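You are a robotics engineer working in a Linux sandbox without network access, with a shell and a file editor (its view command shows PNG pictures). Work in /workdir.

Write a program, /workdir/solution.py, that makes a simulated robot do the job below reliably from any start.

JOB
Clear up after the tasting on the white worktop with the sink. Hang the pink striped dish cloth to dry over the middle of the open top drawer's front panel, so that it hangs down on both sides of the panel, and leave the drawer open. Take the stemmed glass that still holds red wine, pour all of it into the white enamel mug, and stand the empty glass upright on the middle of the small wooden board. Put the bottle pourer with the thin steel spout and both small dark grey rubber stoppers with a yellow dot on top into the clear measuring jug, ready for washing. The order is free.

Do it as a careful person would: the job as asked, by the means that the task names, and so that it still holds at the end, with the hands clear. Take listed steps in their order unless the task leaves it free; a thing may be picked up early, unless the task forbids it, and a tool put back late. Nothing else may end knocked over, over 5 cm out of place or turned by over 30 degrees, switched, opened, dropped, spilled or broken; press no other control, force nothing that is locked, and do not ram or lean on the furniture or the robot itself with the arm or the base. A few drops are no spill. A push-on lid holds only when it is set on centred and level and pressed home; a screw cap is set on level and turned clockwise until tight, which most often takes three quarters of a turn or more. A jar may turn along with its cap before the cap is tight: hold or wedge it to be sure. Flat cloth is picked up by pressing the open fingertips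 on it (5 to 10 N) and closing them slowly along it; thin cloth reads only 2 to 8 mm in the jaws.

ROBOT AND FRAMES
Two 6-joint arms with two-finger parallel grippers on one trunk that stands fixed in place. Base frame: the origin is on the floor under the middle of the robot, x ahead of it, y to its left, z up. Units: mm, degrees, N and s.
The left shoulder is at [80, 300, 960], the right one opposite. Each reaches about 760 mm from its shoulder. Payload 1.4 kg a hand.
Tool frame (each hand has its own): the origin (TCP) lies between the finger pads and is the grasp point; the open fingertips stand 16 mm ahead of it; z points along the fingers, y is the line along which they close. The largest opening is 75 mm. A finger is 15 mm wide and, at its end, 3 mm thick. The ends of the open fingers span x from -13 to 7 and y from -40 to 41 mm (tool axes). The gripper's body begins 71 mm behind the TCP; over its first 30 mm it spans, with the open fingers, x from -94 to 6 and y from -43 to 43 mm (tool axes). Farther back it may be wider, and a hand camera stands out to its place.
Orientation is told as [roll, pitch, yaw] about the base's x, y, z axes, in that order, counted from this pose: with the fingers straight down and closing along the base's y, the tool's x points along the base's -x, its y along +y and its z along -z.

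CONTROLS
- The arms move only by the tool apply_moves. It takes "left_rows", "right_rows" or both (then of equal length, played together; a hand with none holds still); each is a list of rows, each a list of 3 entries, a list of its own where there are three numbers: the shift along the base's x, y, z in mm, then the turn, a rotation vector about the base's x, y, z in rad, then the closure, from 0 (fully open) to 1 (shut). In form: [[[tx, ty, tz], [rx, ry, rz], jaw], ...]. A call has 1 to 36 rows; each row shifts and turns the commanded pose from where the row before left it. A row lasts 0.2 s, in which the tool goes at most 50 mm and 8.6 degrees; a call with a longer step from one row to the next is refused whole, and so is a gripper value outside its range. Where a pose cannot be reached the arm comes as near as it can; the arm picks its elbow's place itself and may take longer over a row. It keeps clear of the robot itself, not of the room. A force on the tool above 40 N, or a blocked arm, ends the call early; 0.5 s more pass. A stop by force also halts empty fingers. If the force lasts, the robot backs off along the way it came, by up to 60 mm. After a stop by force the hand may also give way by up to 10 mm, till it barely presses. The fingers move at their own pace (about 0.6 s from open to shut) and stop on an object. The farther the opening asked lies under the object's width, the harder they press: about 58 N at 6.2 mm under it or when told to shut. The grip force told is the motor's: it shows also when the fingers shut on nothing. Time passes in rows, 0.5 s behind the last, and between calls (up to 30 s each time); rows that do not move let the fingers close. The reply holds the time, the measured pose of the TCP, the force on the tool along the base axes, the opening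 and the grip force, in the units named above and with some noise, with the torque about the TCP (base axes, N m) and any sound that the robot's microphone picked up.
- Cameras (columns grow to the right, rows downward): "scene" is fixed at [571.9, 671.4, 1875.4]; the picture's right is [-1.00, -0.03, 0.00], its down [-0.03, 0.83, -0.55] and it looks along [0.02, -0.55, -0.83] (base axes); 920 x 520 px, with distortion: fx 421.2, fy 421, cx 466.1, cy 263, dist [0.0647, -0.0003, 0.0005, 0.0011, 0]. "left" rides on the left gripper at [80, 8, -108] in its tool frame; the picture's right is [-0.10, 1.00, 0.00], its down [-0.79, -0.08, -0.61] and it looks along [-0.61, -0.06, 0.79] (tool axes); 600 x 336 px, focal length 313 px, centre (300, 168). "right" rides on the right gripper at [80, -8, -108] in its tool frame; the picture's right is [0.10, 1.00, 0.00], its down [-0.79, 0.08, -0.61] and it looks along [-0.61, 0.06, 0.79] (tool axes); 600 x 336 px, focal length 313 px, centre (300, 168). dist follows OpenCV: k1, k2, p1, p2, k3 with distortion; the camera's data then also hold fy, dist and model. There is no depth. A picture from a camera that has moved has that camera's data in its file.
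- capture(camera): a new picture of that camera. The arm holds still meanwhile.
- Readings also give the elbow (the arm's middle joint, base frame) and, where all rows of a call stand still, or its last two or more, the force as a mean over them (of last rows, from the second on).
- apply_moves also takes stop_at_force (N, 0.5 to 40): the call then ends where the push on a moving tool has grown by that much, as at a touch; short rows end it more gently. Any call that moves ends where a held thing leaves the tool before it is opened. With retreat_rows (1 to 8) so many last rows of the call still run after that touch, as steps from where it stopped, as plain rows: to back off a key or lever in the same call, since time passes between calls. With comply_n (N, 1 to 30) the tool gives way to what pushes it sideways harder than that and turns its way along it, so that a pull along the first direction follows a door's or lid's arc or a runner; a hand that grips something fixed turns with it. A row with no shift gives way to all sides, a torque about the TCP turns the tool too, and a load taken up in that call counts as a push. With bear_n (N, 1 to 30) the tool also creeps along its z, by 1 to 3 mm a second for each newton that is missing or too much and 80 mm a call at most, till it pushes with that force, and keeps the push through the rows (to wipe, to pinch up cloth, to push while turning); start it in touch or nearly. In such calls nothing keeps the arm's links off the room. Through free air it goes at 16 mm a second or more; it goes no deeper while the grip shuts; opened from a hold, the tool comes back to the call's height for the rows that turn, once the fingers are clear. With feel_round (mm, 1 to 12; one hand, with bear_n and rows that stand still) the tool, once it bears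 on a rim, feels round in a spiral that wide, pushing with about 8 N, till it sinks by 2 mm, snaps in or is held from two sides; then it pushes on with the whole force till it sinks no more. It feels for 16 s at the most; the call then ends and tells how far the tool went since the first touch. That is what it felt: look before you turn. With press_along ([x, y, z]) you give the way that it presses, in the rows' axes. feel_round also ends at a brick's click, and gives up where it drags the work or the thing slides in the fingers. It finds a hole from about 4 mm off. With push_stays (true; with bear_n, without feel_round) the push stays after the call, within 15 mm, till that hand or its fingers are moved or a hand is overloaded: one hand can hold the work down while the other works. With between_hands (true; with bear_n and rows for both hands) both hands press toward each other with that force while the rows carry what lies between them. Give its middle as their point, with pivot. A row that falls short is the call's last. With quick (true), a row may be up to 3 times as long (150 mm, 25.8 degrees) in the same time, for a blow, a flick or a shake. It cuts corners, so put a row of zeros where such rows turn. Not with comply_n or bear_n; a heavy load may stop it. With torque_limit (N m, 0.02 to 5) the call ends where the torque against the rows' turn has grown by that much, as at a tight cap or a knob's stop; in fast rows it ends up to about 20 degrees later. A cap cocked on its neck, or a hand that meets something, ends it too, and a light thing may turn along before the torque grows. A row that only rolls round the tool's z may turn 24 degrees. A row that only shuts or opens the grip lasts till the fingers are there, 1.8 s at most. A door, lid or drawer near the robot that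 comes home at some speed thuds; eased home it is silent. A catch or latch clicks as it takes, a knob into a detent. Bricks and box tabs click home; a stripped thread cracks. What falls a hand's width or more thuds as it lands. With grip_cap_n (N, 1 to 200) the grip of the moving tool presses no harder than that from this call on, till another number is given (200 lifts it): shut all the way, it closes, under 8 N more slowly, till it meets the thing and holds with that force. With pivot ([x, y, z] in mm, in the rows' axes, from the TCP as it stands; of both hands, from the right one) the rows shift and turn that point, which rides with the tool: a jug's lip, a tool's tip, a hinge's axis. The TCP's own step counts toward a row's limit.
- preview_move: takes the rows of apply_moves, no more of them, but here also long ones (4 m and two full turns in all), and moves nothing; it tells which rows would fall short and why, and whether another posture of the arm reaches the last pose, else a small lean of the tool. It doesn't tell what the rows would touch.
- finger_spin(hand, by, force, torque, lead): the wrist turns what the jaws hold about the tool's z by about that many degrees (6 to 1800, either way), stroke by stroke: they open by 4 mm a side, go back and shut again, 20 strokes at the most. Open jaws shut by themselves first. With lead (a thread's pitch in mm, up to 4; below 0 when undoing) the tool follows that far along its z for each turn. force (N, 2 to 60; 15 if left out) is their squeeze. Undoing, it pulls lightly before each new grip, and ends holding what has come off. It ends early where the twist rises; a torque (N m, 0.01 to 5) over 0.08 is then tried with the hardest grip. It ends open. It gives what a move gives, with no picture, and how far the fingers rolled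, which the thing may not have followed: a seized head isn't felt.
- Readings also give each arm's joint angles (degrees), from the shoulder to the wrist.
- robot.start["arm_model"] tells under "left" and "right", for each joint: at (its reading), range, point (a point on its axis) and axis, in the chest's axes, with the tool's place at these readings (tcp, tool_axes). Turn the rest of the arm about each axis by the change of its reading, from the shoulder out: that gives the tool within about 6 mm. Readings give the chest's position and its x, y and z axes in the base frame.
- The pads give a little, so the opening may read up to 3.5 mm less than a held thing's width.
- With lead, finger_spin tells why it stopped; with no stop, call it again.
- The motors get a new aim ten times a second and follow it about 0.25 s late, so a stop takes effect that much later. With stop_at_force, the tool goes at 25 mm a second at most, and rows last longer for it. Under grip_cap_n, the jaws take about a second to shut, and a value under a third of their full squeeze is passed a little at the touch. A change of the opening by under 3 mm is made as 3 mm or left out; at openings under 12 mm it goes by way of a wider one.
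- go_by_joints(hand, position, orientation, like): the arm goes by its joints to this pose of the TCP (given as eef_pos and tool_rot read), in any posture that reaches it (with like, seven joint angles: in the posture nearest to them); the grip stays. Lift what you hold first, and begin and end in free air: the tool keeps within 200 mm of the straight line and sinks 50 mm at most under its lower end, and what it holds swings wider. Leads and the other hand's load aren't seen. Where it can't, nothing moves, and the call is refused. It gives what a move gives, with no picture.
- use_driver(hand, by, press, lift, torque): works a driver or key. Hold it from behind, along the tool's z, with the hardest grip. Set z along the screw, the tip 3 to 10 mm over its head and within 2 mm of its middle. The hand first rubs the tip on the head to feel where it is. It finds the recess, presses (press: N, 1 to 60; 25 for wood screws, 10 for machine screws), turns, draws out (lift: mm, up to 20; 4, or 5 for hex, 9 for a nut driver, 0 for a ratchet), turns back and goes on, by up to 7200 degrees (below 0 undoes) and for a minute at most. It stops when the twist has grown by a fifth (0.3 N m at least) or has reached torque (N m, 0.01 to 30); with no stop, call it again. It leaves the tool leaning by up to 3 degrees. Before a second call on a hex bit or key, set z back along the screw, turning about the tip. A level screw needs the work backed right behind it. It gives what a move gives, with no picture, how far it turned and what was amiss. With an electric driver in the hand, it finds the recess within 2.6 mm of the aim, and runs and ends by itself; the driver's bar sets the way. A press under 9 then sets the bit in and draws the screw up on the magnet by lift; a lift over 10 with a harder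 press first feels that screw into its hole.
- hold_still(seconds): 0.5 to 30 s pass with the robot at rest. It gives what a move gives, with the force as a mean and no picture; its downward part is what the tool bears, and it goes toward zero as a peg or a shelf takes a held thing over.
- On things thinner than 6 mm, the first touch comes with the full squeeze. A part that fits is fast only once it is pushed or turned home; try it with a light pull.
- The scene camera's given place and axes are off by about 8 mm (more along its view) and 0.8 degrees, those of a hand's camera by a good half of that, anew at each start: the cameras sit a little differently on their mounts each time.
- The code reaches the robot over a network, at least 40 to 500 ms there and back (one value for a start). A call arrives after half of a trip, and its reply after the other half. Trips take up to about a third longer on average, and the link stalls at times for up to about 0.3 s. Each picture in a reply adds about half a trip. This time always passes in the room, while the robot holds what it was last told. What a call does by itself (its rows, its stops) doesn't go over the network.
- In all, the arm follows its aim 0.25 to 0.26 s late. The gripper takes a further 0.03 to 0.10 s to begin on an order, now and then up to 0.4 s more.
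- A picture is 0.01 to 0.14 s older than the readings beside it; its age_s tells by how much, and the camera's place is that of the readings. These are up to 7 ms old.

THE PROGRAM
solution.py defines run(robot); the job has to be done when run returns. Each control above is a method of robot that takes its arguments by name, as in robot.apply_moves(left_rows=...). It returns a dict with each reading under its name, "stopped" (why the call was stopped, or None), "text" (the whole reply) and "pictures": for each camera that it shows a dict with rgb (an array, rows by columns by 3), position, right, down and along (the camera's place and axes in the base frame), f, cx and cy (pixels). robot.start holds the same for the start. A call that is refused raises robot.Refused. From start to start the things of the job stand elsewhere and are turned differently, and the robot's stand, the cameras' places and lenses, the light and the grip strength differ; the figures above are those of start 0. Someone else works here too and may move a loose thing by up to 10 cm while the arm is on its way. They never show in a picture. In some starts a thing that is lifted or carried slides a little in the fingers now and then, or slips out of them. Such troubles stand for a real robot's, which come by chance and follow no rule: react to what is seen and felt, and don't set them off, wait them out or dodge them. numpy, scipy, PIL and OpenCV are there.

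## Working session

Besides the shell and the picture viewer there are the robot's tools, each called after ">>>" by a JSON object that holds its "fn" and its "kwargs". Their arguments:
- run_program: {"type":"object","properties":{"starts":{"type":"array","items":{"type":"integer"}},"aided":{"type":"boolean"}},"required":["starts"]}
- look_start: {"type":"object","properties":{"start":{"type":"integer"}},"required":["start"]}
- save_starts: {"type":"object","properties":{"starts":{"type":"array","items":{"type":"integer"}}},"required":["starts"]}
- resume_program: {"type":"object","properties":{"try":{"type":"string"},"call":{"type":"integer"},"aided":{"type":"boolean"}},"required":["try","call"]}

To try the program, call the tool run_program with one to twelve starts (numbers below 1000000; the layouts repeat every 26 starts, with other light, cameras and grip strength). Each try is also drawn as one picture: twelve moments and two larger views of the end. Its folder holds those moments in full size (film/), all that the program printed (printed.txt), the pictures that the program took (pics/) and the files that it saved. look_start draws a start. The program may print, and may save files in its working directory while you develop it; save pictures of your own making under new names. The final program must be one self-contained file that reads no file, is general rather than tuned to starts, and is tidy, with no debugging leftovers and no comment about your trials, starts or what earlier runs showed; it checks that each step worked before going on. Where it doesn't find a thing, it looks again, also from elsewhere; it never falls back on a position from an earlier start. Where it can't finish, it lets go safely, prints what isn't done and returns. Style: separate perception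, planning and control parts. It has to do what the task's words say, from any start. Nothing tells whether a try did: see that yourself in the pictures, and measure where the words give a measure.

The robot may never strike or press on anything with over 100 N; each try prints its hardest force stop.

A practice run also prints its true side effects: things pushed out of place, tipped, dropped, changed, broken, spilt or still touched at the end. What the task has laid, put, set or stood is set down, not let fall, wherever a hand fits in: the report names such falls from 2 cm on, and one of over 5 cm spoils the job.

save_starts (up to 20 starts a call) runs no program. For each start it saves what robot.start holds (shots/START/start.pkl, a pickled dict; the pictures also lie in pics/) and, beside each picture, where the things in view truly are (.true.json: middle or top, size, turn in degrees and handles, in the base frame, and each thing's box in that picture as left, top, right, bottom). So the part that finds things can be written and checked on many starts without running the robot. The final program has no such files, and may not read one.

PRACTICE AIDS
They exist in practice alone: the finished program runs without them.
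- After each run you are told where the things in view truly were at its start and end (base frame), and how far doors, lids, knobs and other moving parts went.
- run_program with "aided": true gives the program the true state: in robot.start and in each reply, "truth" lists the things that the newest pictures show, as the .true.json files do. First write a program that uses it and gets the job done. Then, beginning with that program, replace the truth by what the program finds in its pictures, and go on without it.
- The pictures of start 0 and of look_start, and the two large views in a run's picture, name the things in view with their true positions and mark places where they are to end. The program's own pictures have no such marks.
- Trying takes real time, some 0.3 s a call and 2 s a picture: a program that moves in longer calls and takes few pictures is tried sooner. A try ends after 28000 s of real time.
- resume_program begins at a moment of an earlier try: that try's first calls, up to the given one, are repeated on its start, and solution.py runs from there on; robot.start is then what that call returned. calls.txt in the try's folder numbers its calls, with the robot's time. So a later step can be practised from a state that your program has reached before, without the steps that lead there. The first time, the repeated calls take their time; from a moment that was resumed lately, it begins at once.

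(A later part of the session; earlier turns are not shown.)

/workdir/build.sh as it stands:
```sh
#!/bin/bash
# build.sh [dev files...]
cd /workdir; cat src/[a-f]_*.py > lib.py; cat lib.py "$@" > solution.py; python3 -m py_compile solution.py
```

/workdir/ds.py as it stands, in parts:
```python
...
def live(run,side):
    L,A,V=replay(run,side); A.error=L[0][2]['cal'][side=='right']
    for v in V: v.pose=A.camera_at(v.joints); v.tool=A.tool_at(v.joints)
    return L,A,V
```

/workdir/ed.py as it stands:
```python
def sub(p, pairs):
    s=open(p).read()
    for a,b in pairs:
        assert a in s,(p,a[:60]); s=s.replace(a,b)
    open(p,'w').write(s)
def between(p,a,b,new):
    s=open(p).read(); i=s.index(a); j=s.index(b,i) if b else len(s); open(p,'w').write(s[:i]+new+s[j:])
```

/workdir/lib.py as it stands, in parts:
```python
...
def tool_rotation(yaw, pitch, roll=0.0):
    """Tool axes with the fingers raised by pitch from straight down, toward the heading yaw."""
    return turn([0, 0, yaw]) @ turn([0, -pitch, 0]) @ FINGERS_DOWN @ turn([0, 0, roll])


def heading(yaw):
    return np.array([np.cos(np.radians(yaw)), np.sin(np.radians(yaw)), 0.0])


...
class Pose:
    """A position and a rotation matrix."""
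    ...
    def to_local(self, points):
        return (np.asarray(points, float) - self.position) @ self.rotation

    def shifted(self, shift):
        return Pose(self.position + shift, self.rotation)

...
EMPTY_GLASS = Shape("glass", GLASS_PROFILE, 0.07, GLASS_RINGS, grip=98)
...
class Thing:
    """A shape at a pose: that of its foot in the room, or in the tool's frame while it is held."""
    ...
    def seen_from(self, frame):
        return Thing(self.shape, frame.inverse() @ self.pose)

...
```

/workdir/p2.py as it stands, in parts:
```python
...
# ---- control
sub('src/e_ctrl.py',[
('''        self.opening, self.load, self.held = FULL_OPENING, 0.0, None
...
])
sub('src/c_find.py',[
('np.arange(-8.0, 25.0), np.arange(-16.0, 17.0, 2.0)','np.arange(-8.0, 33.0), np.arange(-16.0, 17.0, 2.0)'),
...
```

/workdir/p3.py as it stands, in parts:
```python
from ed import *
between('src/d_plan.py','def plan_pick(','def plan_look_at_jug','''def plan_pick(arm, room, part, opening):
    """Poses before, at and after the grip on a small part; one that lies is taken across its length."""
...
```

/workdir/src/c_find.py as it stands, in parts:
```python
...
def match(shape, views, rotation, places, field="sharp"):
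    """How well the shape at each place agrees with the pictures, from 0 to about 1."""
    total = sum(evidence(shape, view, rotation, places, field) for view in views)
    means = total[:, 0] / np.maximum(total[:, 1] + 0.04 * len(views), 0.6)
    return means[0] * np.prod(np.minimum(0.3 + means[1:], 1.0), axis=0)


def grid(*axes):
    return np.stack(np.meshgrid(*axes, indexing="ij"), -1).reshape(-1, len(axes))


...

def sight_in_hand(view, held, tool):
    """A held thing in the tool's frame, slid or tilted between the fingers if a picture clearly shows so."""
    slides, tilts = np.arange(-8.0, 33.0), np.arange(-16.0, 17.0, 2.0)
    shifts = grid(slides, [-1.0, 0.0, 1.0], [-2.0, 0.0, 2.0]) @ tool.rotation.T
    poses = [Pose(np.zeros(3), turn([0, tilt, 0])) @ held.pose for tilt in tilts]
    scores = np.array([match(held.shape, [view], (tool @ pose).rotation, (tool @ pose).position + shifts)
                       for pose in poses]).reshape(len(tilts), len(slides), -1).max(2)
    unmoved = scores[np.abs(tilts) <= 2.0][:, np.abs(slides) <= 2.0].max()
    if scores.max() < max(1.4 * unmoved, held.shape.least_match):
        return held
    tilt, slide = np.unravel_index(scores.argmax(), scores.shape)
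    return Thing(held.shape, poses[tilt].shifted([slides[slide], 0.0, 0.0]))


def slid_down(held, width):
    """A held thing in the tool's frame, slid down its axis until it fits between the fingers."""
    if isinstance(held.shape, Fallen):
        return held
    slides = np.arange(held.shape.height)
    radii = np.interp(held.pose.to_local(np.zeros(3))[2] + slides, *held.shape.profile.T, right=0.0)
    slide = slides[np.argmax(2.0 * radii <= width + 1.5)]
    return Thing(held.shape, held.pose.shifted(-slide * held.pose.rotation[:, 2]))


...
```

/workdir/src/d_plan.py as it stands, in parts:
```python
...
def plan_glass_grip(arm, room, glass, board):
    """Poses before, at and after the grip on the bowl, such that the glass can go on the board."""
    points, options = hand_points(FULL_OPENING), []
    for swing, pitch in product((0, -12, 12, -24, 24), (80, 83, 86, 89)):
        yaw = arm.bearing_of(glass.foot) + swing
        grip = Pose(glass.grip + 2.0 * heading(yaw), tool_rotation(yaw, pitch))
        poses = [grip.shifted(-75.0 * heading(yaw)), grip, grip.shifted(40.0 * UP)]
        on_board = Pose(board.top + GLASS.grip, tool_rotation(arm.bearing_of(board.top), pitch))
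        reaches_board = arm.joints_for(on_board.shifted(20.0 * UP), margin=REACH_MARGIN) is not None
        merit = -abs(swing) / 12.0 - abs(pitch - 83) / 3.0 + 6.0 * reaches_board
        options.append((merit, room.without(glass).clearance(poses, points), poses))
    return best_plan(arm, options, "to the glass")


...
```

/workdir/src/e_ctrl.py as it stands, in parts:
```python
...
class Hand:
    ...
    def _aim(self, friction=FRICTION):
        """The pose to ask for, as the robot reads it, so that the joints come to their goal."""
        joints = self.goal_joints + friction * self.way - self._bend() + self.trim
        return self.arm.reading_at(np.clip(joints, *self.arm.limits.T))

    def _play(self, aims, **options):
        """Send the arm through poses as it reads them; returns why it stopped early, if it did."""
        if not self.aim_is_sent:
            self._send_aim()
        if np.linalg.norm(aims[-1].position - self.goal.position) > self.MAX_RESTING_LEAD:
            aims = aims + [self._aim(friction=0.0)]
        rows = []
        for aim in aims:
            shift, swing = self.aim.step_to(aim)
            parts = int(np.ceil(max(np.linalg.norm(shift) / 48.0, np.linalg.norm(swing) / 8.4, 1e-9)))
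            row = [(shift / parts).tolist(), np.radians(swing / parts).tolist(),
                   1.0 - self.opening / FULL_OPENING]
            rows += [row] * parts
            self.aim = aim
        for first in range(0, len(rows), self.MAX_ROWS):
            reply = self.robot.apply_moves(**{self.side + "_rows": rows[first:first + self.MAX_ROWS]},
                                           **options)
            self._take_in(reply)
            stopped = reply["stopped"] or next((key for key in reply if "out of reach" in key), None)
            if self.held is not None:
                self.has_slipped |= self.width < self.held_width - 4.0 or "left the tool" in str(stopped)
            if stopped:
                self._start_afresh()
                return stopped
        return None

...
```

```bash
cd /workdir && python3 - <<'EOF'
from ed import *
sub('src/e_ctrl.py', [("aims = aims + [self._aim(friction=0.0)]","aims = aims + [self._aim(friction=0.0)] * 3")])
between('src/c_find.py','def sight_in_hand','def slid_down','''def sight_in_hand(view, held, tool):
    """A held thing in the tool's frame, slid down or out of the fingers if a picture clearly shows so."""
    shifts = grid(np.arange(-4.0, 33.0), [-1.0, 0.0, 1.0], np.arange(-4.0, 13.0, 2.0))
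    pose = tool @ held.pose
    scores = match(held.shape, [view], pose.rotation, pose.position + shifts @ tool.rotation.T)
    scores *= 1.0 - 0.015 * np.abs(shifts[:, 2])
    unmoved = scores[np.abs(shifts).max(1) <= 2.0].max()
    if scores.max() < max(1.3 * unmoved, held.shape.least_match):
        return held
    return Thing(held.shape, held.pose.shifted(shifts[scores.argmax()] * [1, 0, 1]))


''')
EOF
./build.sh src/dev_log.py x5.py; cat > e52.py <<'EOF'
from ds import *
import os
R=tool_rotation(0,83); nominal=Thing(EMPTY_GLASS,Pose([-2,0,-98.],np.eye(3))).seen_from(Pose(np.zeros(3),R))
for run in sys.argv[1:]:
    if not os.path.exists(run+'/log.pkl'): continue
    try: L,A,V=live(run,'left')
    except Exception as e: continue
    s=run[5:]; held=nominal
    for v in V:
        if 54<v.width<68:
            c=[t for t in (v.truth or []) if 'tasting glass' in t['name']]
            tr=v.tool.to_local(c[0]['centre'])-nominal.middle if c else None
            held=sight_in_hand(v,held,v.tool); e=held.middle-nominal.middle
            s+=f' | w{v.width:.1f} '+(f'T({tr[0]:.0f},{tr[2]:.0f}) ' if c else '')+f'({e[0]:.0f},{e[2]:.0f})'
    print(s)
EOF
python3 e52.py runs/01[48]_* runs/02[1345]_* 2>&1 | cut -c1-200
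```

```text
014_start208
014_start209 | w62.7 T(1,-1) (0,0) | w62.9 T(0,-1) (0,0) | w62.7 T(2,-1) (0,0)
014_start210 | w62.4 T(3,-1) (0,0) | w62.4 T(0,-2) (0,0) | w62.2 T(4,-0) (0,0)
014_start211 | w62.4 T(4,-3) (0,0) | w62.4 T(0,-4) (0,0) | w62.3 T(3,-4) (6,-2)
014_start212 | w61.8 T(6,-2) (7,-2) | w61.8 T(5,-2) (7,-2) | w60.3 T(7,-4) (7,-2) | w60.3 T(6,-3) (7,-2)
014_start213 | w63.2 T(-1,1) (0,0) | w63.2 T(-2,1) (0,0) | w63.2 T(-1,1) (0,0)
014_start215 | w63.6 T(-0,1) (0,0) | w63.6 T(-1,1) (0,0) | w62.1 T(1,-1) (0,0)
014_start216 | w63.0 T(-1,4) (3,4) | w63.0 T(-1,4) (3,4) | w62.8 T(-1,5) (3,4)
018_start230 | w62.7 T(2,-1) (0,0) | w62.7 T(1,-0) (4,0) | w61.4 T(5,-1) (4,0)
018_start231 | w62.9 T(2,0) (0,0) | w62.9 T(2,-1) (0,0) | w62.9 T(0,-1) (0,0)
018_start232 | w63.3 T(-2,-0) (0,0) | w61.6 T(-2,-1) (0,0) | w61.6 T(0,-1) (0,0) | w61.6 T(-0,-1) (3,0)
018_start233 | w62.4 T(3,-2) (0,0) | w62.4 T(1,-2) (5,-2) | w62.4 T(4,-2) (5,-2)
021_start300 | w61.4 (6,-2) | w61.4 (6,-2) | w58.6 (6,-2)
021_start301 | w62.0 (0,0) | w62.0 (6,-2) | w62.0 (6,-2)
021_start302 | w62.5 (4,2) | w61.8 (4,2) | w61.8 (4,2)
021_start303 | w62.6 (0,0) | w62.6 (0,0) | w62.6 (0,0)
021_start304 | w63.7 (0,0) | w63.7 (0,0) | w63.6 (0,0)
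021_start305 | w63.2 (0,0) | w63.2 (0,0) | w61.9 (0,0)
021_start306 | w62.6 (0,0) | w62.6 (0,0) | w61.2 (0,0)
021_start307 | w60.8 (14,0) | w60.8 (14,0) | w60.8 (14,0)
021_start308 | w62.3 (5,0) | w62.3 (5,0) | w62.3 (5,0)
021_start309 | w63.0 (0,0) | w63.0 (0,0) | w63.0 (0,0)
023_start230 | w62.7 T(2,-1) (0,0) | w62.7 T(1,-2) (4,0) | w62.7 T(3,-0) (4,0)
023_start231 | w61.9 T(6,2) (9,2) | w61.9 T(5,2) (9,2) | w61.9 T(5,1) (9,2)
023_start233 | w61.5 T(7,0) (7,2) | w61.5 T(8,1) (7,2) | w61.5 T(7,0) (7,2)
023_start234 | w61.9 T(6,1) (6,2) | w61.9 T(4,-0) (6,2) | w61.6 T(6,0) (6,2) | w61.6 T(5,-0) (6,2)
023_start235 | w62.4 T(3,-1) (0,0) | w62.4 T(2,-2) (0,0) | w61.0 T(5,-3) (0,0)
023_start305 | w61.5 T(5,1) (8,0) | w61.5 T(5,-2) (8,0) | w60.7 T(6,-1) (8,0)
024_start310 | w62.1 (7,4)
024_start311 | w62.7 (0,0) | w62.7 (0,0) | w62.6 (4,0)
024_start312 | w62.1 (6,0) | w62.1 (6,0) | w62.1 (6,0)
024_start313 | w61.7 (5,2) | w61.7 (5,2) | w61.7 (5,2) | w61.7 (5,2)
024_start314 | w61.5 (8,2) | w61.5 (8,2) | w61.4 (8,2) | w61.4 (8,2)
024_start315 | w62.6 (0,0) | w62.6 (5,2) | w62.3 (5,2) | w62.3 (5,2) | w62.3 (5,2)
024_start316 | w61.8 (0,0) | w61.8 (5,0) | w61.5 (5,0)
024_start317 | w62.2 (5,2) | w62.2 (5,2) | w60.0 (5,2) | w60.0 (5,2)
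025_start310 | w62.5 (5,6) | w61.8 (5,6) | w58.9 (11,12) | w58.9 (11,12)
025_start315 | w62.3 (0,0) | w62.3 (0,0) | w62.3 (0,0) | w62.3 (0,0)
025_start319 | w62.0 (7,4) | w62.0 (7,4) | w60.4 (7,4)
025_start335 | w61.9 (8,4) | w61.9 (8,4) | w59.8 (8,4)
```

```bash
cd /workdir && python3 - <<'EOF'
from ed import *
sub('src/d_plan.py', [("glass.grip + 2.0 * heading(yaw)","glass.grip + 4.0 * heading(yaw)")])
EOF
./build.sh src/dev_log.py x5.py
```

```text
(no output)
```

>>> {"fn": "run_program", "kwargs": {"starts": [341,336,367,318,320,321,322,323]}}

```text
start 341: the program ran to its end; ended at 505 s after 269 calls; force stops 0; side effects: none; picture: runs/026_start341/film.png
truly, at the start (base frame, mm): dish cloth middle [721.0, -199.0, 911.0], its own corners [[563.0, -354.0, 907.0], [865.0, -357.0, 911.0], [873.0, -53.0, 911.0], [571.0, -51.0, 910.0]], 100% lying open; used tasting glass middle [650.0, 200.0, 986.0], turned 0.0 degrees; enamel mug middle [785.0, 190.0, 950.0], turned 0.0 degrees; wooden box lid middle [705.0, 46.0, 915.0], turned 80.0 degrees; vacuum stopper middle [610.0, 280.0, 927.0], turned 0.0 degrees; measuring jug middle [626.0, 475.0, 984.0], turned 90.0 degrees; vacuum stopper middle [610.0, 340.0, 927.0], turned 0.0 degrees; bottle pourer middle [687.0, 310.0, 948.0], turned 0.0 degrees; top drawer middle [674.0, -209.0, 787.0], slid to 150.0 (shut 0.0, open 475.0); opened wine bottle middle [355.0, -665.0, 1030.0], turned 180.0 degrees; opened wine bottle middle [245.0, -665.0, 1030.0], turned 180.0 degrees
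truly, at the end (base frame, mm): dish cloth middle [461.0, -217.0, 820.0], its own corners [[420.0, -342.0, 718.0], [519.0, -325.0, 770.0], [536.0, -121.0, 768.0], [419.0, -96.0, 794.0]], 33% lying open; used tasting glass middle [703.0, 46.0, 996.0], turned -12.0 degrees; enamel mug middle [785.0, 190.0, 950.0], turned 0.0 degrees; wooden box lid middle [705.0, 46.0, 915.0], turned 80.0 degrees; vacuum stopper middle [632.0, 486.0, 931.0], turned -41.0 degrees; measuring jug middle [626.0, 475.0, 984.0], turned 90.0 degrees; vacuum stopper middle [603.0, 451.0, 934.0], turned -17.0 degrees; bottle pourer middle [627.0, 459.0, 934.0], turned -70.0 degrees; opened wine bottle middle [355.0, -665.0, 1030.0], turned 180.0 degrees; opened wine bottle middle [245.0, -665.0, 1030.0], turned 180.0 degrees; top drawer middle [674.0, -209.0, 787.0], slid to 150.0 (shut 0.0, open 475.0)
truly, parts that move: top drawer slides from 0 (shut) to 475 (open) mm: 150 at the start, 150 to 150 on the way, 150 at the end; kettle switch turns from 0 (shut) to 14 (open) degrees: 0 at the start, 0 to 0 on the way, 0 at the end; second drawer slides from 0 (shut) to 475 (open) mm: 0 at the start, 0 to 0 on the way, 0 at the end; spray bottle trigger turns from 0 (shut) to 20 (open) degrees: -0 at the start, -0 to -0 on the way, -0 at the end; tap spout turns from 0 (shut) to 60 (open) degrees: 0 at the start, 0 to 0 on the way, 0 at the end
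Trouble: the cloth does not hang over the middle of the panel.
Trouble: the cloth was not found on the worktop.
Trouble: the cloth was not found on the worktop.
Trouble: the cloth was not found on the worktop.
Trouble: the cloth was not found on the worktop.
Trouble: the cloth was not found on the worktop.
  [stopped] 121 stopped in row 8 (left hand): the arm was blocked; the commanded pose is now the measured one
Trouble: the left hand was stopped: stopped in row 8 (left hand): the arm was blocked; the commanded pose is now the measured one.
  [stopped] 124 stopped in row 8 (left hand): the arm was blocked; the commanded pose is now the measured one
Trouble: the left hand was stopped: stopped in row 8 (left hand): the arm was blocked; the commanded pose is now the measured one.
Trouble: the stopper is no longer where it was found.
  [note] 206 heard: thud
Not done: hanging the cloth over the drawer's panel.

start 336: the program ran to its end; ended at 409 s after 170 calls; force stops 0; side effects: none; picture: runs/026_start336/film.png
truly, at the start (base frame, mm): dish cloth middle [721.0, -199.0, 911.0], its own corners [[563.0, -354.0, 907.0], [865.0, -357.0, 911.0], [873.0, -53.0, 911.0], [571.0, -51.0, 910.0]], 100% lying open; used tasting glass middle [650.0, 200.0, 986.0], turned 0.0 degrees; enamel mug middle [785.0, 190.0, 950.0], turned 0.0 degrees; wooden box lid middle [688.0, 25.0, 915.0], turned -2.0 degrees; vacuum stopper middle [610.0, 280.0, 927.0], turned 0.0 degrees; measuring jug middle [626.0, 475.0, 984.0], turned 90.0 degrees; vacuum stopper middle [610.0, 340.0, 927.0], turned 0.0 degrees; bottle pourer middle [687.0, 310.0, 948.0], turned 0.0 degrees; top drawer middle [674.0, -209.0, 787.0], slid to 150.0 (shut 0.0, open 475.0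); opened wine bottle middle [355.0, -665.0, 1030.0], turned 180.0 degrees; opened wine bottle middle [245.0, -665.0, 1030.0], turned 180.0 degrees
truly, at the end (base frame, mm): dish cloth middle [463.0, -211.0, 822.0], its own corners [[427.0, -246.0, 745.0], [538.0, -303.0, 768.0], [535.0, -165.0, 768.0], [415.0, -84.0, 772.0]], 27% lying open; used tasting glass middle [686.0, 24.0, 996.0], turned -15.0 degrees; enamel mug middle [785.0, 190.0, 950.0], turned 0.0 degrees; wooden box lid middle [688.0, 25.0, 915.0], turned -2.0 degrees; vacuum stopper middle [644.0, 460.0, 932.0], turned 47.0 degrees; measuring jug middle [626.0, 474.0, 984.0], turned 90.0 degrees; vacuum stopper middle [619.0, 434.0, 932.0], turned 24.0 degrees; bottle pourer middle [604.0, 460.0, 929.0], turned -50.0 degrees; opened wine bottle middle [355.0, -665.0, 1030.0], turned 180.0 degrees; opened wine bottle middle [245.0, -665.0, 1030.0], turned 180.0 degrees; top drawer middle [674.0, -209.0, 787.0], slid to 150.0 (shut 0.0, open 475.0)
truly, parts that move: top drawer slides from 0 (shut) to 475 (open) mm: 150 at the start, 150 to 150 on the way, 150 at the end; kettle switch turns from 0 (shut) to 14 (open) degrees: 0 at the start, 0 to 0 on the way, 0 at the end; second drawer slides from 0 (shut) to 475 (open) mm: 0 at the start, 0 to 0 on the way, 0 at the end; spray bottle trigger turns from 0 (shut) to 20 (open) degrees: -0 at the start, -0 to -0 on the way, -0 at the end; tap spout turns from 0 (shut) to 60 (open) degrees: 0 at the start, 0 to 0 on the way, 0 at the end
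  [note] 115 heard: thud
The job is done.

start 367: the program ran to its end; ended at 442 s after 187 calls; force stops 0; side effects: none; picture: runs/026_start367/film.png
truly, at the start (base frame, mm): dish cloth middle [721.0, -199.0, 911.0], its own corners [[563.0, -354.0, 907.0], [865.0, -357.0, 911.0], [873.0, -53.0, 911.0], [571.0, -51.0, 910.0]], 100% lying open; used tasting glass middle [650.0, 200.0, 986.0], turned 0.0 degrees; enamel mug middle [785.0, 190.0, 950.0], turned 0.0 degrees; wooden box lid middle [705.0, 46.0, 915.0], turned 80.0 degrees; vacuum stopper middle [610.0, 280.0, 927.0], turned 0.0 degrees; measuring jug middle [626.0, 475.0, 984.0], turned 90.0 degrees; vacuum stopper middle [610.0, 340.0, 927.0], turned 0.0 degrees; bottle pourer middle [687.0, 310.0, 948.0], turned 0.0 degrees; top drawer middle [674.0, -209.0, 787.0], slid to 150.0 (shut 0.0, open 475.0); opened wine bottle middle [355.0, -665.0, 1030.0], turned 180.0 degrees; opened wine bottle middle [245.0, -665.0, 1030.0], turned 180.0 degrees
truly, at the end (base frame, mm): dish cloth middle [465.0, -210.0, 820.0], its own corners [[426.0, -340.0, 727.0], [534.0, -308.0, 768.0], [533.0, -155.0, 768.0], [422.0, -86.0, 764.0]], 29% lying open; used tasting glass middle [703.0, 44.0, 996.0], turned -13.0 degrees; enamel mug middle [785.0, 190.0, 950.0], turned 0.0 degrees; wooden box lid middle [705.0, 46.0, 915.0], turned 80.0 degrees; vacuum stopper middle [645.0, 473.0, 932.0], turned 58.0 degrees; measuring jug middle [626.0, 475.0, 984.0], turned 90.0 degrees; vacuum stopper middle [640.0, 433.0, 932.0], turned 109.0 degrees; bottle pourer middle [621.0, 480.0, 934.0], turned -51.0 degrees; opened wine bottle middle [355.0, -665.0, 1030.0], turned 180.0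 degrees; opened wine bottle middle [245.0, -665.0, 1030.0], turned 180.0 degrees; top drawer middle [674.0, -209.0, 787.0], slid to 150.0 (shut 0.0, open 475.0)
truly, parts that move: top drawer slides from 0 (shut) to 475 (open) mm: 150 at the start, 150 to 150 on the way, 150 at the end; kettle switch turns from 0 (shut) to 14 (open) degrees: 0 at the start, 0 to 0 on the way, 0 at the end; second drawer slides from 0 (shut) to 475 (open) mm: 0 at the start, 0 to 0 on the way, 0 at the end; spray bottle trigger turns from 0 (shut) to 20 (open) degrees: -0 at the start, -0 to -0 on the way, -0 at the end; tap spout turns from 0 (shut) to 60 (open) degrees: 0 at the start, 0 to 0 on the way, 0 at the end; tap lever turns from 0 (shut) to 40 (open) degrees: 0 at the start, 0 to 0 on the way, 0 at the end
  [note] 129 heard: thud
The job is done.

start 318: the program ran to its end; ended at 444 s after 194 calls; force stops 0; side effects: none; picture: runs/026_start318/film.png
truly, at the start (base frame, mm): dish cloth middle [721.0, -249.0, 911.0], its own corners [[563.0, -404.0, 907.0], [865.0, -407.0, 911.0], [873.0, -103.0, 911.0], [571.0, -101.0, 910.0]], 100% lying open; used tasting glass middle [650.0, 150.0, 986.0], turned 0.0 degrees; enamel mug middle [785.0, 140.0, 950.0], turned 0.0 degrees; wooden box lid middle [691.0, -4.0, 915.0], turned -142.0 degrees; vacuum stopper middle [610.0, 230.0, 927.0], turned 0.0 degrees; measuring jug middle [626.0, 425.0, 984.0], turned 90.0 degrees; vacuum stopper middle [610.0, 290.0, 927.0], turned 0.0 degrees; bottle pourer middle [687.0, 260.0, 948.0], turned 0.0 degrees; top drawer middle [674.0, -259.0, 787.0], slid to 150.0 (shut 0.0, open 475.0); opened wine bottle middle [355.0, -715.0, 1030.0], turned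 180.0 degrees
truly, at the end (base frame, mm): dish cloth middle [462.0, -263.0, 819.0], its own corners [[417.0, -402.0, 748.0], [537.0, -308.0, 768.0], [542.0, -206.0, 768.0], [424.0, -141.0, 741.0]], 26% lying open; used tasting glass middle [687.0, -5.0, 996.0], turned -12.0 degrees; enamel mug middle [785.0, 140.0, 950.0], turned 0.0 degrees; wooden box lid middle [691.0, -4.0, 915.0], turned -142.0 degrees; vacuum stopper middle [642.0, 419.0, 932.0], turned -4.0 degrees; measuring jug middle [626.0, 425.0, 984.0], turned 90.0 degrees; vacuum stopper middle [616.0, 435.0, 934.0], turned 156.0 degrees; bottle pourer middle [636.0, 391.0, 951.0], turned -4.0 degrees; top drawer middle [674.0, -259.0, 787.0], slid to 150.0 (shut 0.0, open 475.0); opened wine bottle middle [355.0, -715.0, 1030.0], turned 180.0 degrees; opened wine bottle middle [245.0, -715.0, 1030.0], turned 180.0 degrees
truly, parts that move: top drawer slides from 0 (shut) to 475 (open) mm: 150 at the start, 150 to 150 on the way, 150 at the end; kettle switch turns from 0 (shut) to 14 (open) degrees: 0 at the start, 0 to 0 on the way, 0 at the end; spray bottle trigger turns from 0 (shut) to 20 (open) degrees: -0 at the start, -0 to -0 on the way, -0 at the end; tap spout turns from 0 (shut) to 60 (open) degrees: 0 at the start, 0 to 0 on the way, 0 at the end
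Trouble: the stopper is no longer where it was found.
  [note] 135 heard: thud
  [note] 160 heard: thud
The job is done.

start 320: the program ran to its end; ended at 465 s after 207 calls; force stops 0; side effects: none; picture: runs/026_start320/film.png
truly, at the start (base frame, mm): dish cloth middle [721.0, -199.0, 911.0], its own corners [[563.0, -354.0, 907.0], [865.0, -357.0, 911.0], [873.0, -53.0, 911.0], [571.0, -51.0, 910.0]], 100% lying open; used tasting glass middle [650.0, 200.0, 986.0], turned 0.0 degrees; enamel mug middle [785.0, 190.0, 950.0], turned 0.0 degrees; wooden box lid middle [682.0, 42.0, 915.0], turned 90.0 degrees; vacuum stopper middle [610.0, 280.0, 927.0], turned 0.0 degrees; measuring jug middle [626.0, 475.0, 984.0], turned 90.0 degrees; vacuum stopper middle [610.0, 340.0, 927.0], turned 0.0 degrees; bottle pourer middle [687.0, 310.0, 948.0], turned 0.0 degrees; top drawer middle [674.0, -209.0, 787.0], slid to 150.0 (shut 0.0, open 475.0); opened wine bottle middle [355.0, -665.0, 1030.0], turned 180.0 degrees; opened wine bottle middle [245.0, -665.0, 1030.0], turned 180.0 degrees
truly, at the end (base frame, mm): dish cloth middle [464.0, -203.0, 824.0], its own corners [[429.0, -247.0, 741.0], [541.0, -291.0, 768.0], [529.0, -146.0, 768.0], [426.0, -104.0, 811.0]], 27% lying open; used tasting glass middle [677.0, 41.0, 996.0], turned -13.0 degrees; enamel mug middle [785.0, 190.0, 950.0], turned 0.0 degrees; wooden box lid middle [682.0, 42.0, 915.0], turned 90.0 degrees; vacuum stopper middle [652.0, 448.0, 932.0], turned 100.0 degrees; measuring jug middle [626.0, 475.0, 984.0], turned 90.0 degrees; vacuum stopper middle [620.0, 485.0, 931.0], turned 23.0 degrees; bottle pourer middle [607.0, 449.0, 934.0], turned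 -170.0 degrees; opened wine bottle middle [355.0, -665.0, 1030.0], turned 180.0 degrees; opened wine bottle middle [245.0, -665.0, 1030.0], turned 180.0 degrees; top drawer middle [674.0, -209.0, 787.0], slid to 150.0 (shut 0.0, open 475.0)
truly, parts that move: top drawer slides from 0 (shut) to 475 (open) mm: 150 at the start, 150 to 150 on the way, 150 at the end; kettle switch turns from 0 (shut) to 14 (open) degrees: 0 at the start, 0 to 0 on the way, 0 at the end; spray bottle trigger turns from 0 (shut) to 20 (open) degrees: -0 at the start, -0 to -0 on the way, -0 at the end; tap spout turns from 0 (shut) to 60 (open) degrees: 0 at the start, 0 to 0 on the way, 0 at the end
Trouble: the stopper is no longer where it was found.
  [note] 139 heard: thud
The job is done.

start 321: the program ran to its end; ended at 411 s after 184 calls; force stops 0; side effects: none; picture: runs/026_start321/film.png
truly, at the start (base frame, mm): dish cloth middle [721.0, -199.0, 911.0], its own corners [[563.0, -354.0, 907.0], [865.0, -357.0, 911.0], [873.0, -53.0, 911.0], [571.0, -51.0, 910.0]], 100% lying open; used tasting glass middle [650.0, 200.0, 986.0], turned 0.0 degrees; enamel mug middle [785.0, 190.0, 950.0], turned 0.0 degrees; wooden box lid middle [641.0, 44.0, 915.0], turned -78.0 degrees; vacuum stopper middle [610.0, 280.0, 927.0], turned 0.0 degrees; measuring jug middle [626.0, 475.0, 984.0], turned 90.0 degrees; vacuum stopper middle [610.0, 340.0, 927.0], turned 0.0 degrees; bottle pourer middle [687.0, 310.0, 948.0], turned 0.0 degrees; top drawer middle [674.0, -209.0, 787.0], slid to 150.0 (shut 0.0, open 475.0); opened wine bottle middle [355.0, -665.0, 1030.0], turned 180.0 degrees; opened wine bottle middle [245.0, -665.0, 1030.0],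 turned 180.0 degrees
truly, at the end (base frame, mm): dish cloth middle [459.0, -212.0, 819.0], its own corners [[424.0, -326.0, 709.0], [516.0, -322.0, 778.0], [532.0, -121.0, 768.0], [407.0, -77.0, 768.0]], 33% lying open; used tasting glass middle [639.0, 41.0, 996.0], turned -14.0 degrees; enamel mug middle [795.0, 196.0, 950.0], turned 4.0 degrees; wooden box lid middle [641.0, 44.0, 915.0], turned -78.0 degrees; vacuum stopper middle [637.0, 467.0, 933.0], turned -1.0 degrees; measuring jug middle [626.0, 475.0, 984.0], turned 90.0 degrees; vacuum stopper middle [600.0, 457.0, 930.0], turned 85.0 degrees; bottle pourer middle [628.0, 420.0, 950.0], turned 15.0 degrees; opened wine bottle middle [355.0, -665.0, 1030.0], turned 180.0 degrees; opened wine bottle middle [245.0, -665.0, 1030.0], turned 180.0 degrees; top drawer middle [674.0, -209.0, 787.0], slid to 150.0 (shut 0.0, open 475.0)
truly, parts that move: top drawer slides from 0 (shut) to 475 (open) mm: 150 at the start, 150 to 150 on the way, 150 at the end; kettle switch turns from 0 (shut) to 14 (open) degrees: 0 at the start, 0 to 0 on the way, 0 at the end; spray bottle trigger turns from 0 (shut) to 20 (open) degrees: -0 at the start, -0 to -0 on the way, -0 at the end; tap spout turns from 0 (shut) to 60 (open) degrees: 0 at the start, 0 to 0 on the way, 0 at the end
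  [stopped] 60 stopped in row 5 (left hand): the arm was blocked; the commanded pose is now the measured one
Trouble: the left hand was stopped: stopped in row 5 (left hand): the arm was blocked; the commanded pose is now the measured one.
  [note] 126 heard: thud
  [note] 150 heard: thud
The job is done.

start 322: the program ran to its end; ended at 473 s after 218 calls; force stops 0; side effects: none; picture: runs/026_start322/film.png
truly, at the start (base frame, mm): dish cloth middle [721.0, -199.0, 911.0], its own corners [[563.0, -354.0, 907.0], [865.0, -357.0, 911.0], [873.0, -53.0, 911.0], [571.0, -51.0, 910.0]], 100% lying open; used tasting glass middle [650.0, 200.0, 986.0], turned 0.0 degrees; enamel mug middle [785.0, 190.0, 950.0], turned 0.0 degrees; wooden box lid middle [691.0, 33.0, 915.0], turned 27.0 degrees; vacuum stopper middle [610.0, 280.0, 927.0], turned 0.0 degrees; measuring jug middle [626.0, 475.0, 984.0], turned 90.0 degrees; vacuum stopper middle [610.0, 340.0, 927.0], turned 0.0 degrees; bottle pourer middle [687.0, 310.0, 948.0], turned 0.0 degrees; top drawer middle [674.0, -209.0, 787.0], slid to 150.0 (shut 0.0, open 475.0); opened wine bottle middle [355.0, -665.0, 1030.0], turned 180.0 degrees; opened wine bottle middle [245.0, -665.0, 1030.0], turned 180.0 degrees
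truly, at the end (base frame, mm): dish cloth middle [463.0, -212.0, 820.0], its own corners [[423.0, -330.0, 718.0], [509.0, -329.0, 768.0], [539.0, -107.0, 768.0], [421.0, -101.0, 803.0]], 32% lying open; used tasting glass middle [650.0, 200.0, 986.0], turned 0.0 degrees; enamel mug middle [785.0, 190.0, 950.0], turned 0.0 degrees; wooden box lid middle [691.0, 33.0, 915.0], turned 27.0 degrees; vacuum stopper middle [648.0, 473.0, 932.0], turned 83.0 degrees; measuring jug middle [626.0, 474.0, 984.0], turned 90.0 degrees; vacuum stopper middle [604.0, 437.0, 959.0], turned -40.0 degrees; bottle pourer middle [604.0, 451.0, 933.0], turned -162.0 degrees; opened wine bottle middle [355.0, -665.0, 1030.0], turned 180.0 degrees; opened wine bottle middle [245.0, -665.0, 1030.0], turned 180.0 degrees; top drawer middle [674.0, -209.0, 787.0], slid to 150.0 (shut 0.0, open 475.0)
truly, parts that move: top drawer slides from 0 (shut) to 475 (open) mm: 150 at the start, 150 to 150 on the way, 150 at the end; kettle switch turns from 0 (shut) to 14 (open) degrees: 0 at the start, 0 to 0 on the way, 0 at the end; second drawer slides from 0 (shut) to 475 (open) mm: 0 at the start, 0 to 0 on the way, 0 at the end; tap spout turns from 0 (shut) to 60 (open) degrees: 0 at the start, 0 to 0 on the way, 0 at the end
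Trouble: the glass is no longer where it was found.
Trouble: the glass is no longer where it was found.
Trouble: the glass is no longer where it was found.
Trouble: the glass is no longer where it was found.
Trouble: the glass is no longer where it was found.
Trouble: the glass is no longer where it was found.
  [note] 161 heard: thud
Not done: emptying the glass and standing it on the board.

start 323: the program ran to its end; ended at 366 s after 171 calls; force stops 0; side effects: none; picture: runs/026_start323/film.png
truly, at the start (base frame, mm): dish cloth middle [721.0, -249.0, 911.0], its own corners [[563.0, -404.0, 907.0], [865.0, -407.0, 911.0], [873.0, -103.0, 911.0], [571.0, -101.0, 910.0]], 100% lying open; used tasting glass middle [650.0, 150.0, 986.0], turned 0.0 degrees; enamel mug middle [785.0, 140.0, 950.0], turned 0.0 degrees; wooden box lid middle [663.0, -12.0, 915.0], turned -26.0 degrees; vacuum stopper middle [610.0, 230.0, 927.0], turned 0.0 degrees; measuring jug middle [626.0, 425.0, 984.0], turned 90.0 degrees; vacuum stopper middle [610.0, 290.0, 927.0], turned 0.0 degrees; bottle pourer middle [687.0, 260.0, 948.0], turned 0.0 degrees; top drawer middle [674.0, -259.0, 787.0], slid to 150.0 (shut 0.0, open 475.0); opened wine bottle middle [355.0, -715.0, 1030.0], turned 180.0 degrees
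truly, at the end (base frame, mm): dish cloth middle [462.0, -270.0, 821.0], its own corners [[422.0, -365.0, 710.0], [506.0, -394.0, 778.0], [542.0, -179.0, 768.0], [405.0, -143.0, 790.0]], 33% lying open; used tasting glass middle [658.0, -8.0, 996.0], turned -23.0 degrees; enamel mug middle [785.0, 140.0, 950.0], turned 0.0 degrees; wooden box lid middle [663.0, -12.0, 915.0], turned -26.0 degrees; vacuum stopper middle [650.0, 427.0, 932.0], turned 63.0 degrees; measuring jug middle [626.0, 424.0, 984.0], turned 90.0 degrees; vacuum stopper middle [645.0, 391.0, 932.0], turned 49.0 degrees; bottle pourer middle [617.0, 422.0, 934.0], turned 135.0 degrees; top drawer middle [674.0, -259.0, 787.0], slid to 150.0 (shut 0.0, open 475.0); opened wine bottle middle [355.0, -715.0, 1030.0], turned 180.0 degrees; opened wine bottle middle [245.0, -715.0, 1030.0], turned 180.0 degrees
truly, parts that move: top drawer slides from 0 (shut) to 475 (open) mm: 150 at the start, 150 to 150 on the way, 150 at the end; kettle switch turns from 0 (shut) to 14 (open) degrees: 0 at the start, 0 to 0 on the way, 0 at the end; second drawer slides from 0 (shut) to 475 (open) mm: 0 at the start, 0 to 0 on the way, 0 at the end; spray bottle trigger turns from 0 (shut) to 20 (open) degrees: -0 at the start, -0 to -0 on the way, -0 at the end; tap spout turns from 0 (shut) to 60 (open) degrees: 0 at the start, 0 to 0 on the way, 0 at the end
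  [note] 116 heard: thud
The job is done.
```

```bash
cd /workdir; ls runs | tail -20; wc -l src/*.py; cat build.sh
```

```text
024_start310
024_start311
024_start312
024_start313
024_start314
024_start315
024_start316
024_start317
025_start310
025_start315
025_start319
025_start335
026_start318
026_start320
026_start321
026_start322
026_start323
026_start336
026_start341
026_start367
  202 src/a_model.py
  227 src/a_things.py
  166 src/b_view.py
  313 src/c_find.py
  278 src/d_plan.py
   34 src/dev_log.py
  189 src/e_ctrl.py
  394 src/f_job.py
 1803 total
#!/bin/bash
# build.sh [dev files...]
cd /workdir; cat src/[a-f]_*.py > lib.py; cat lib.py "$@" > solution.py; python3 -m py_compile solution.py
```

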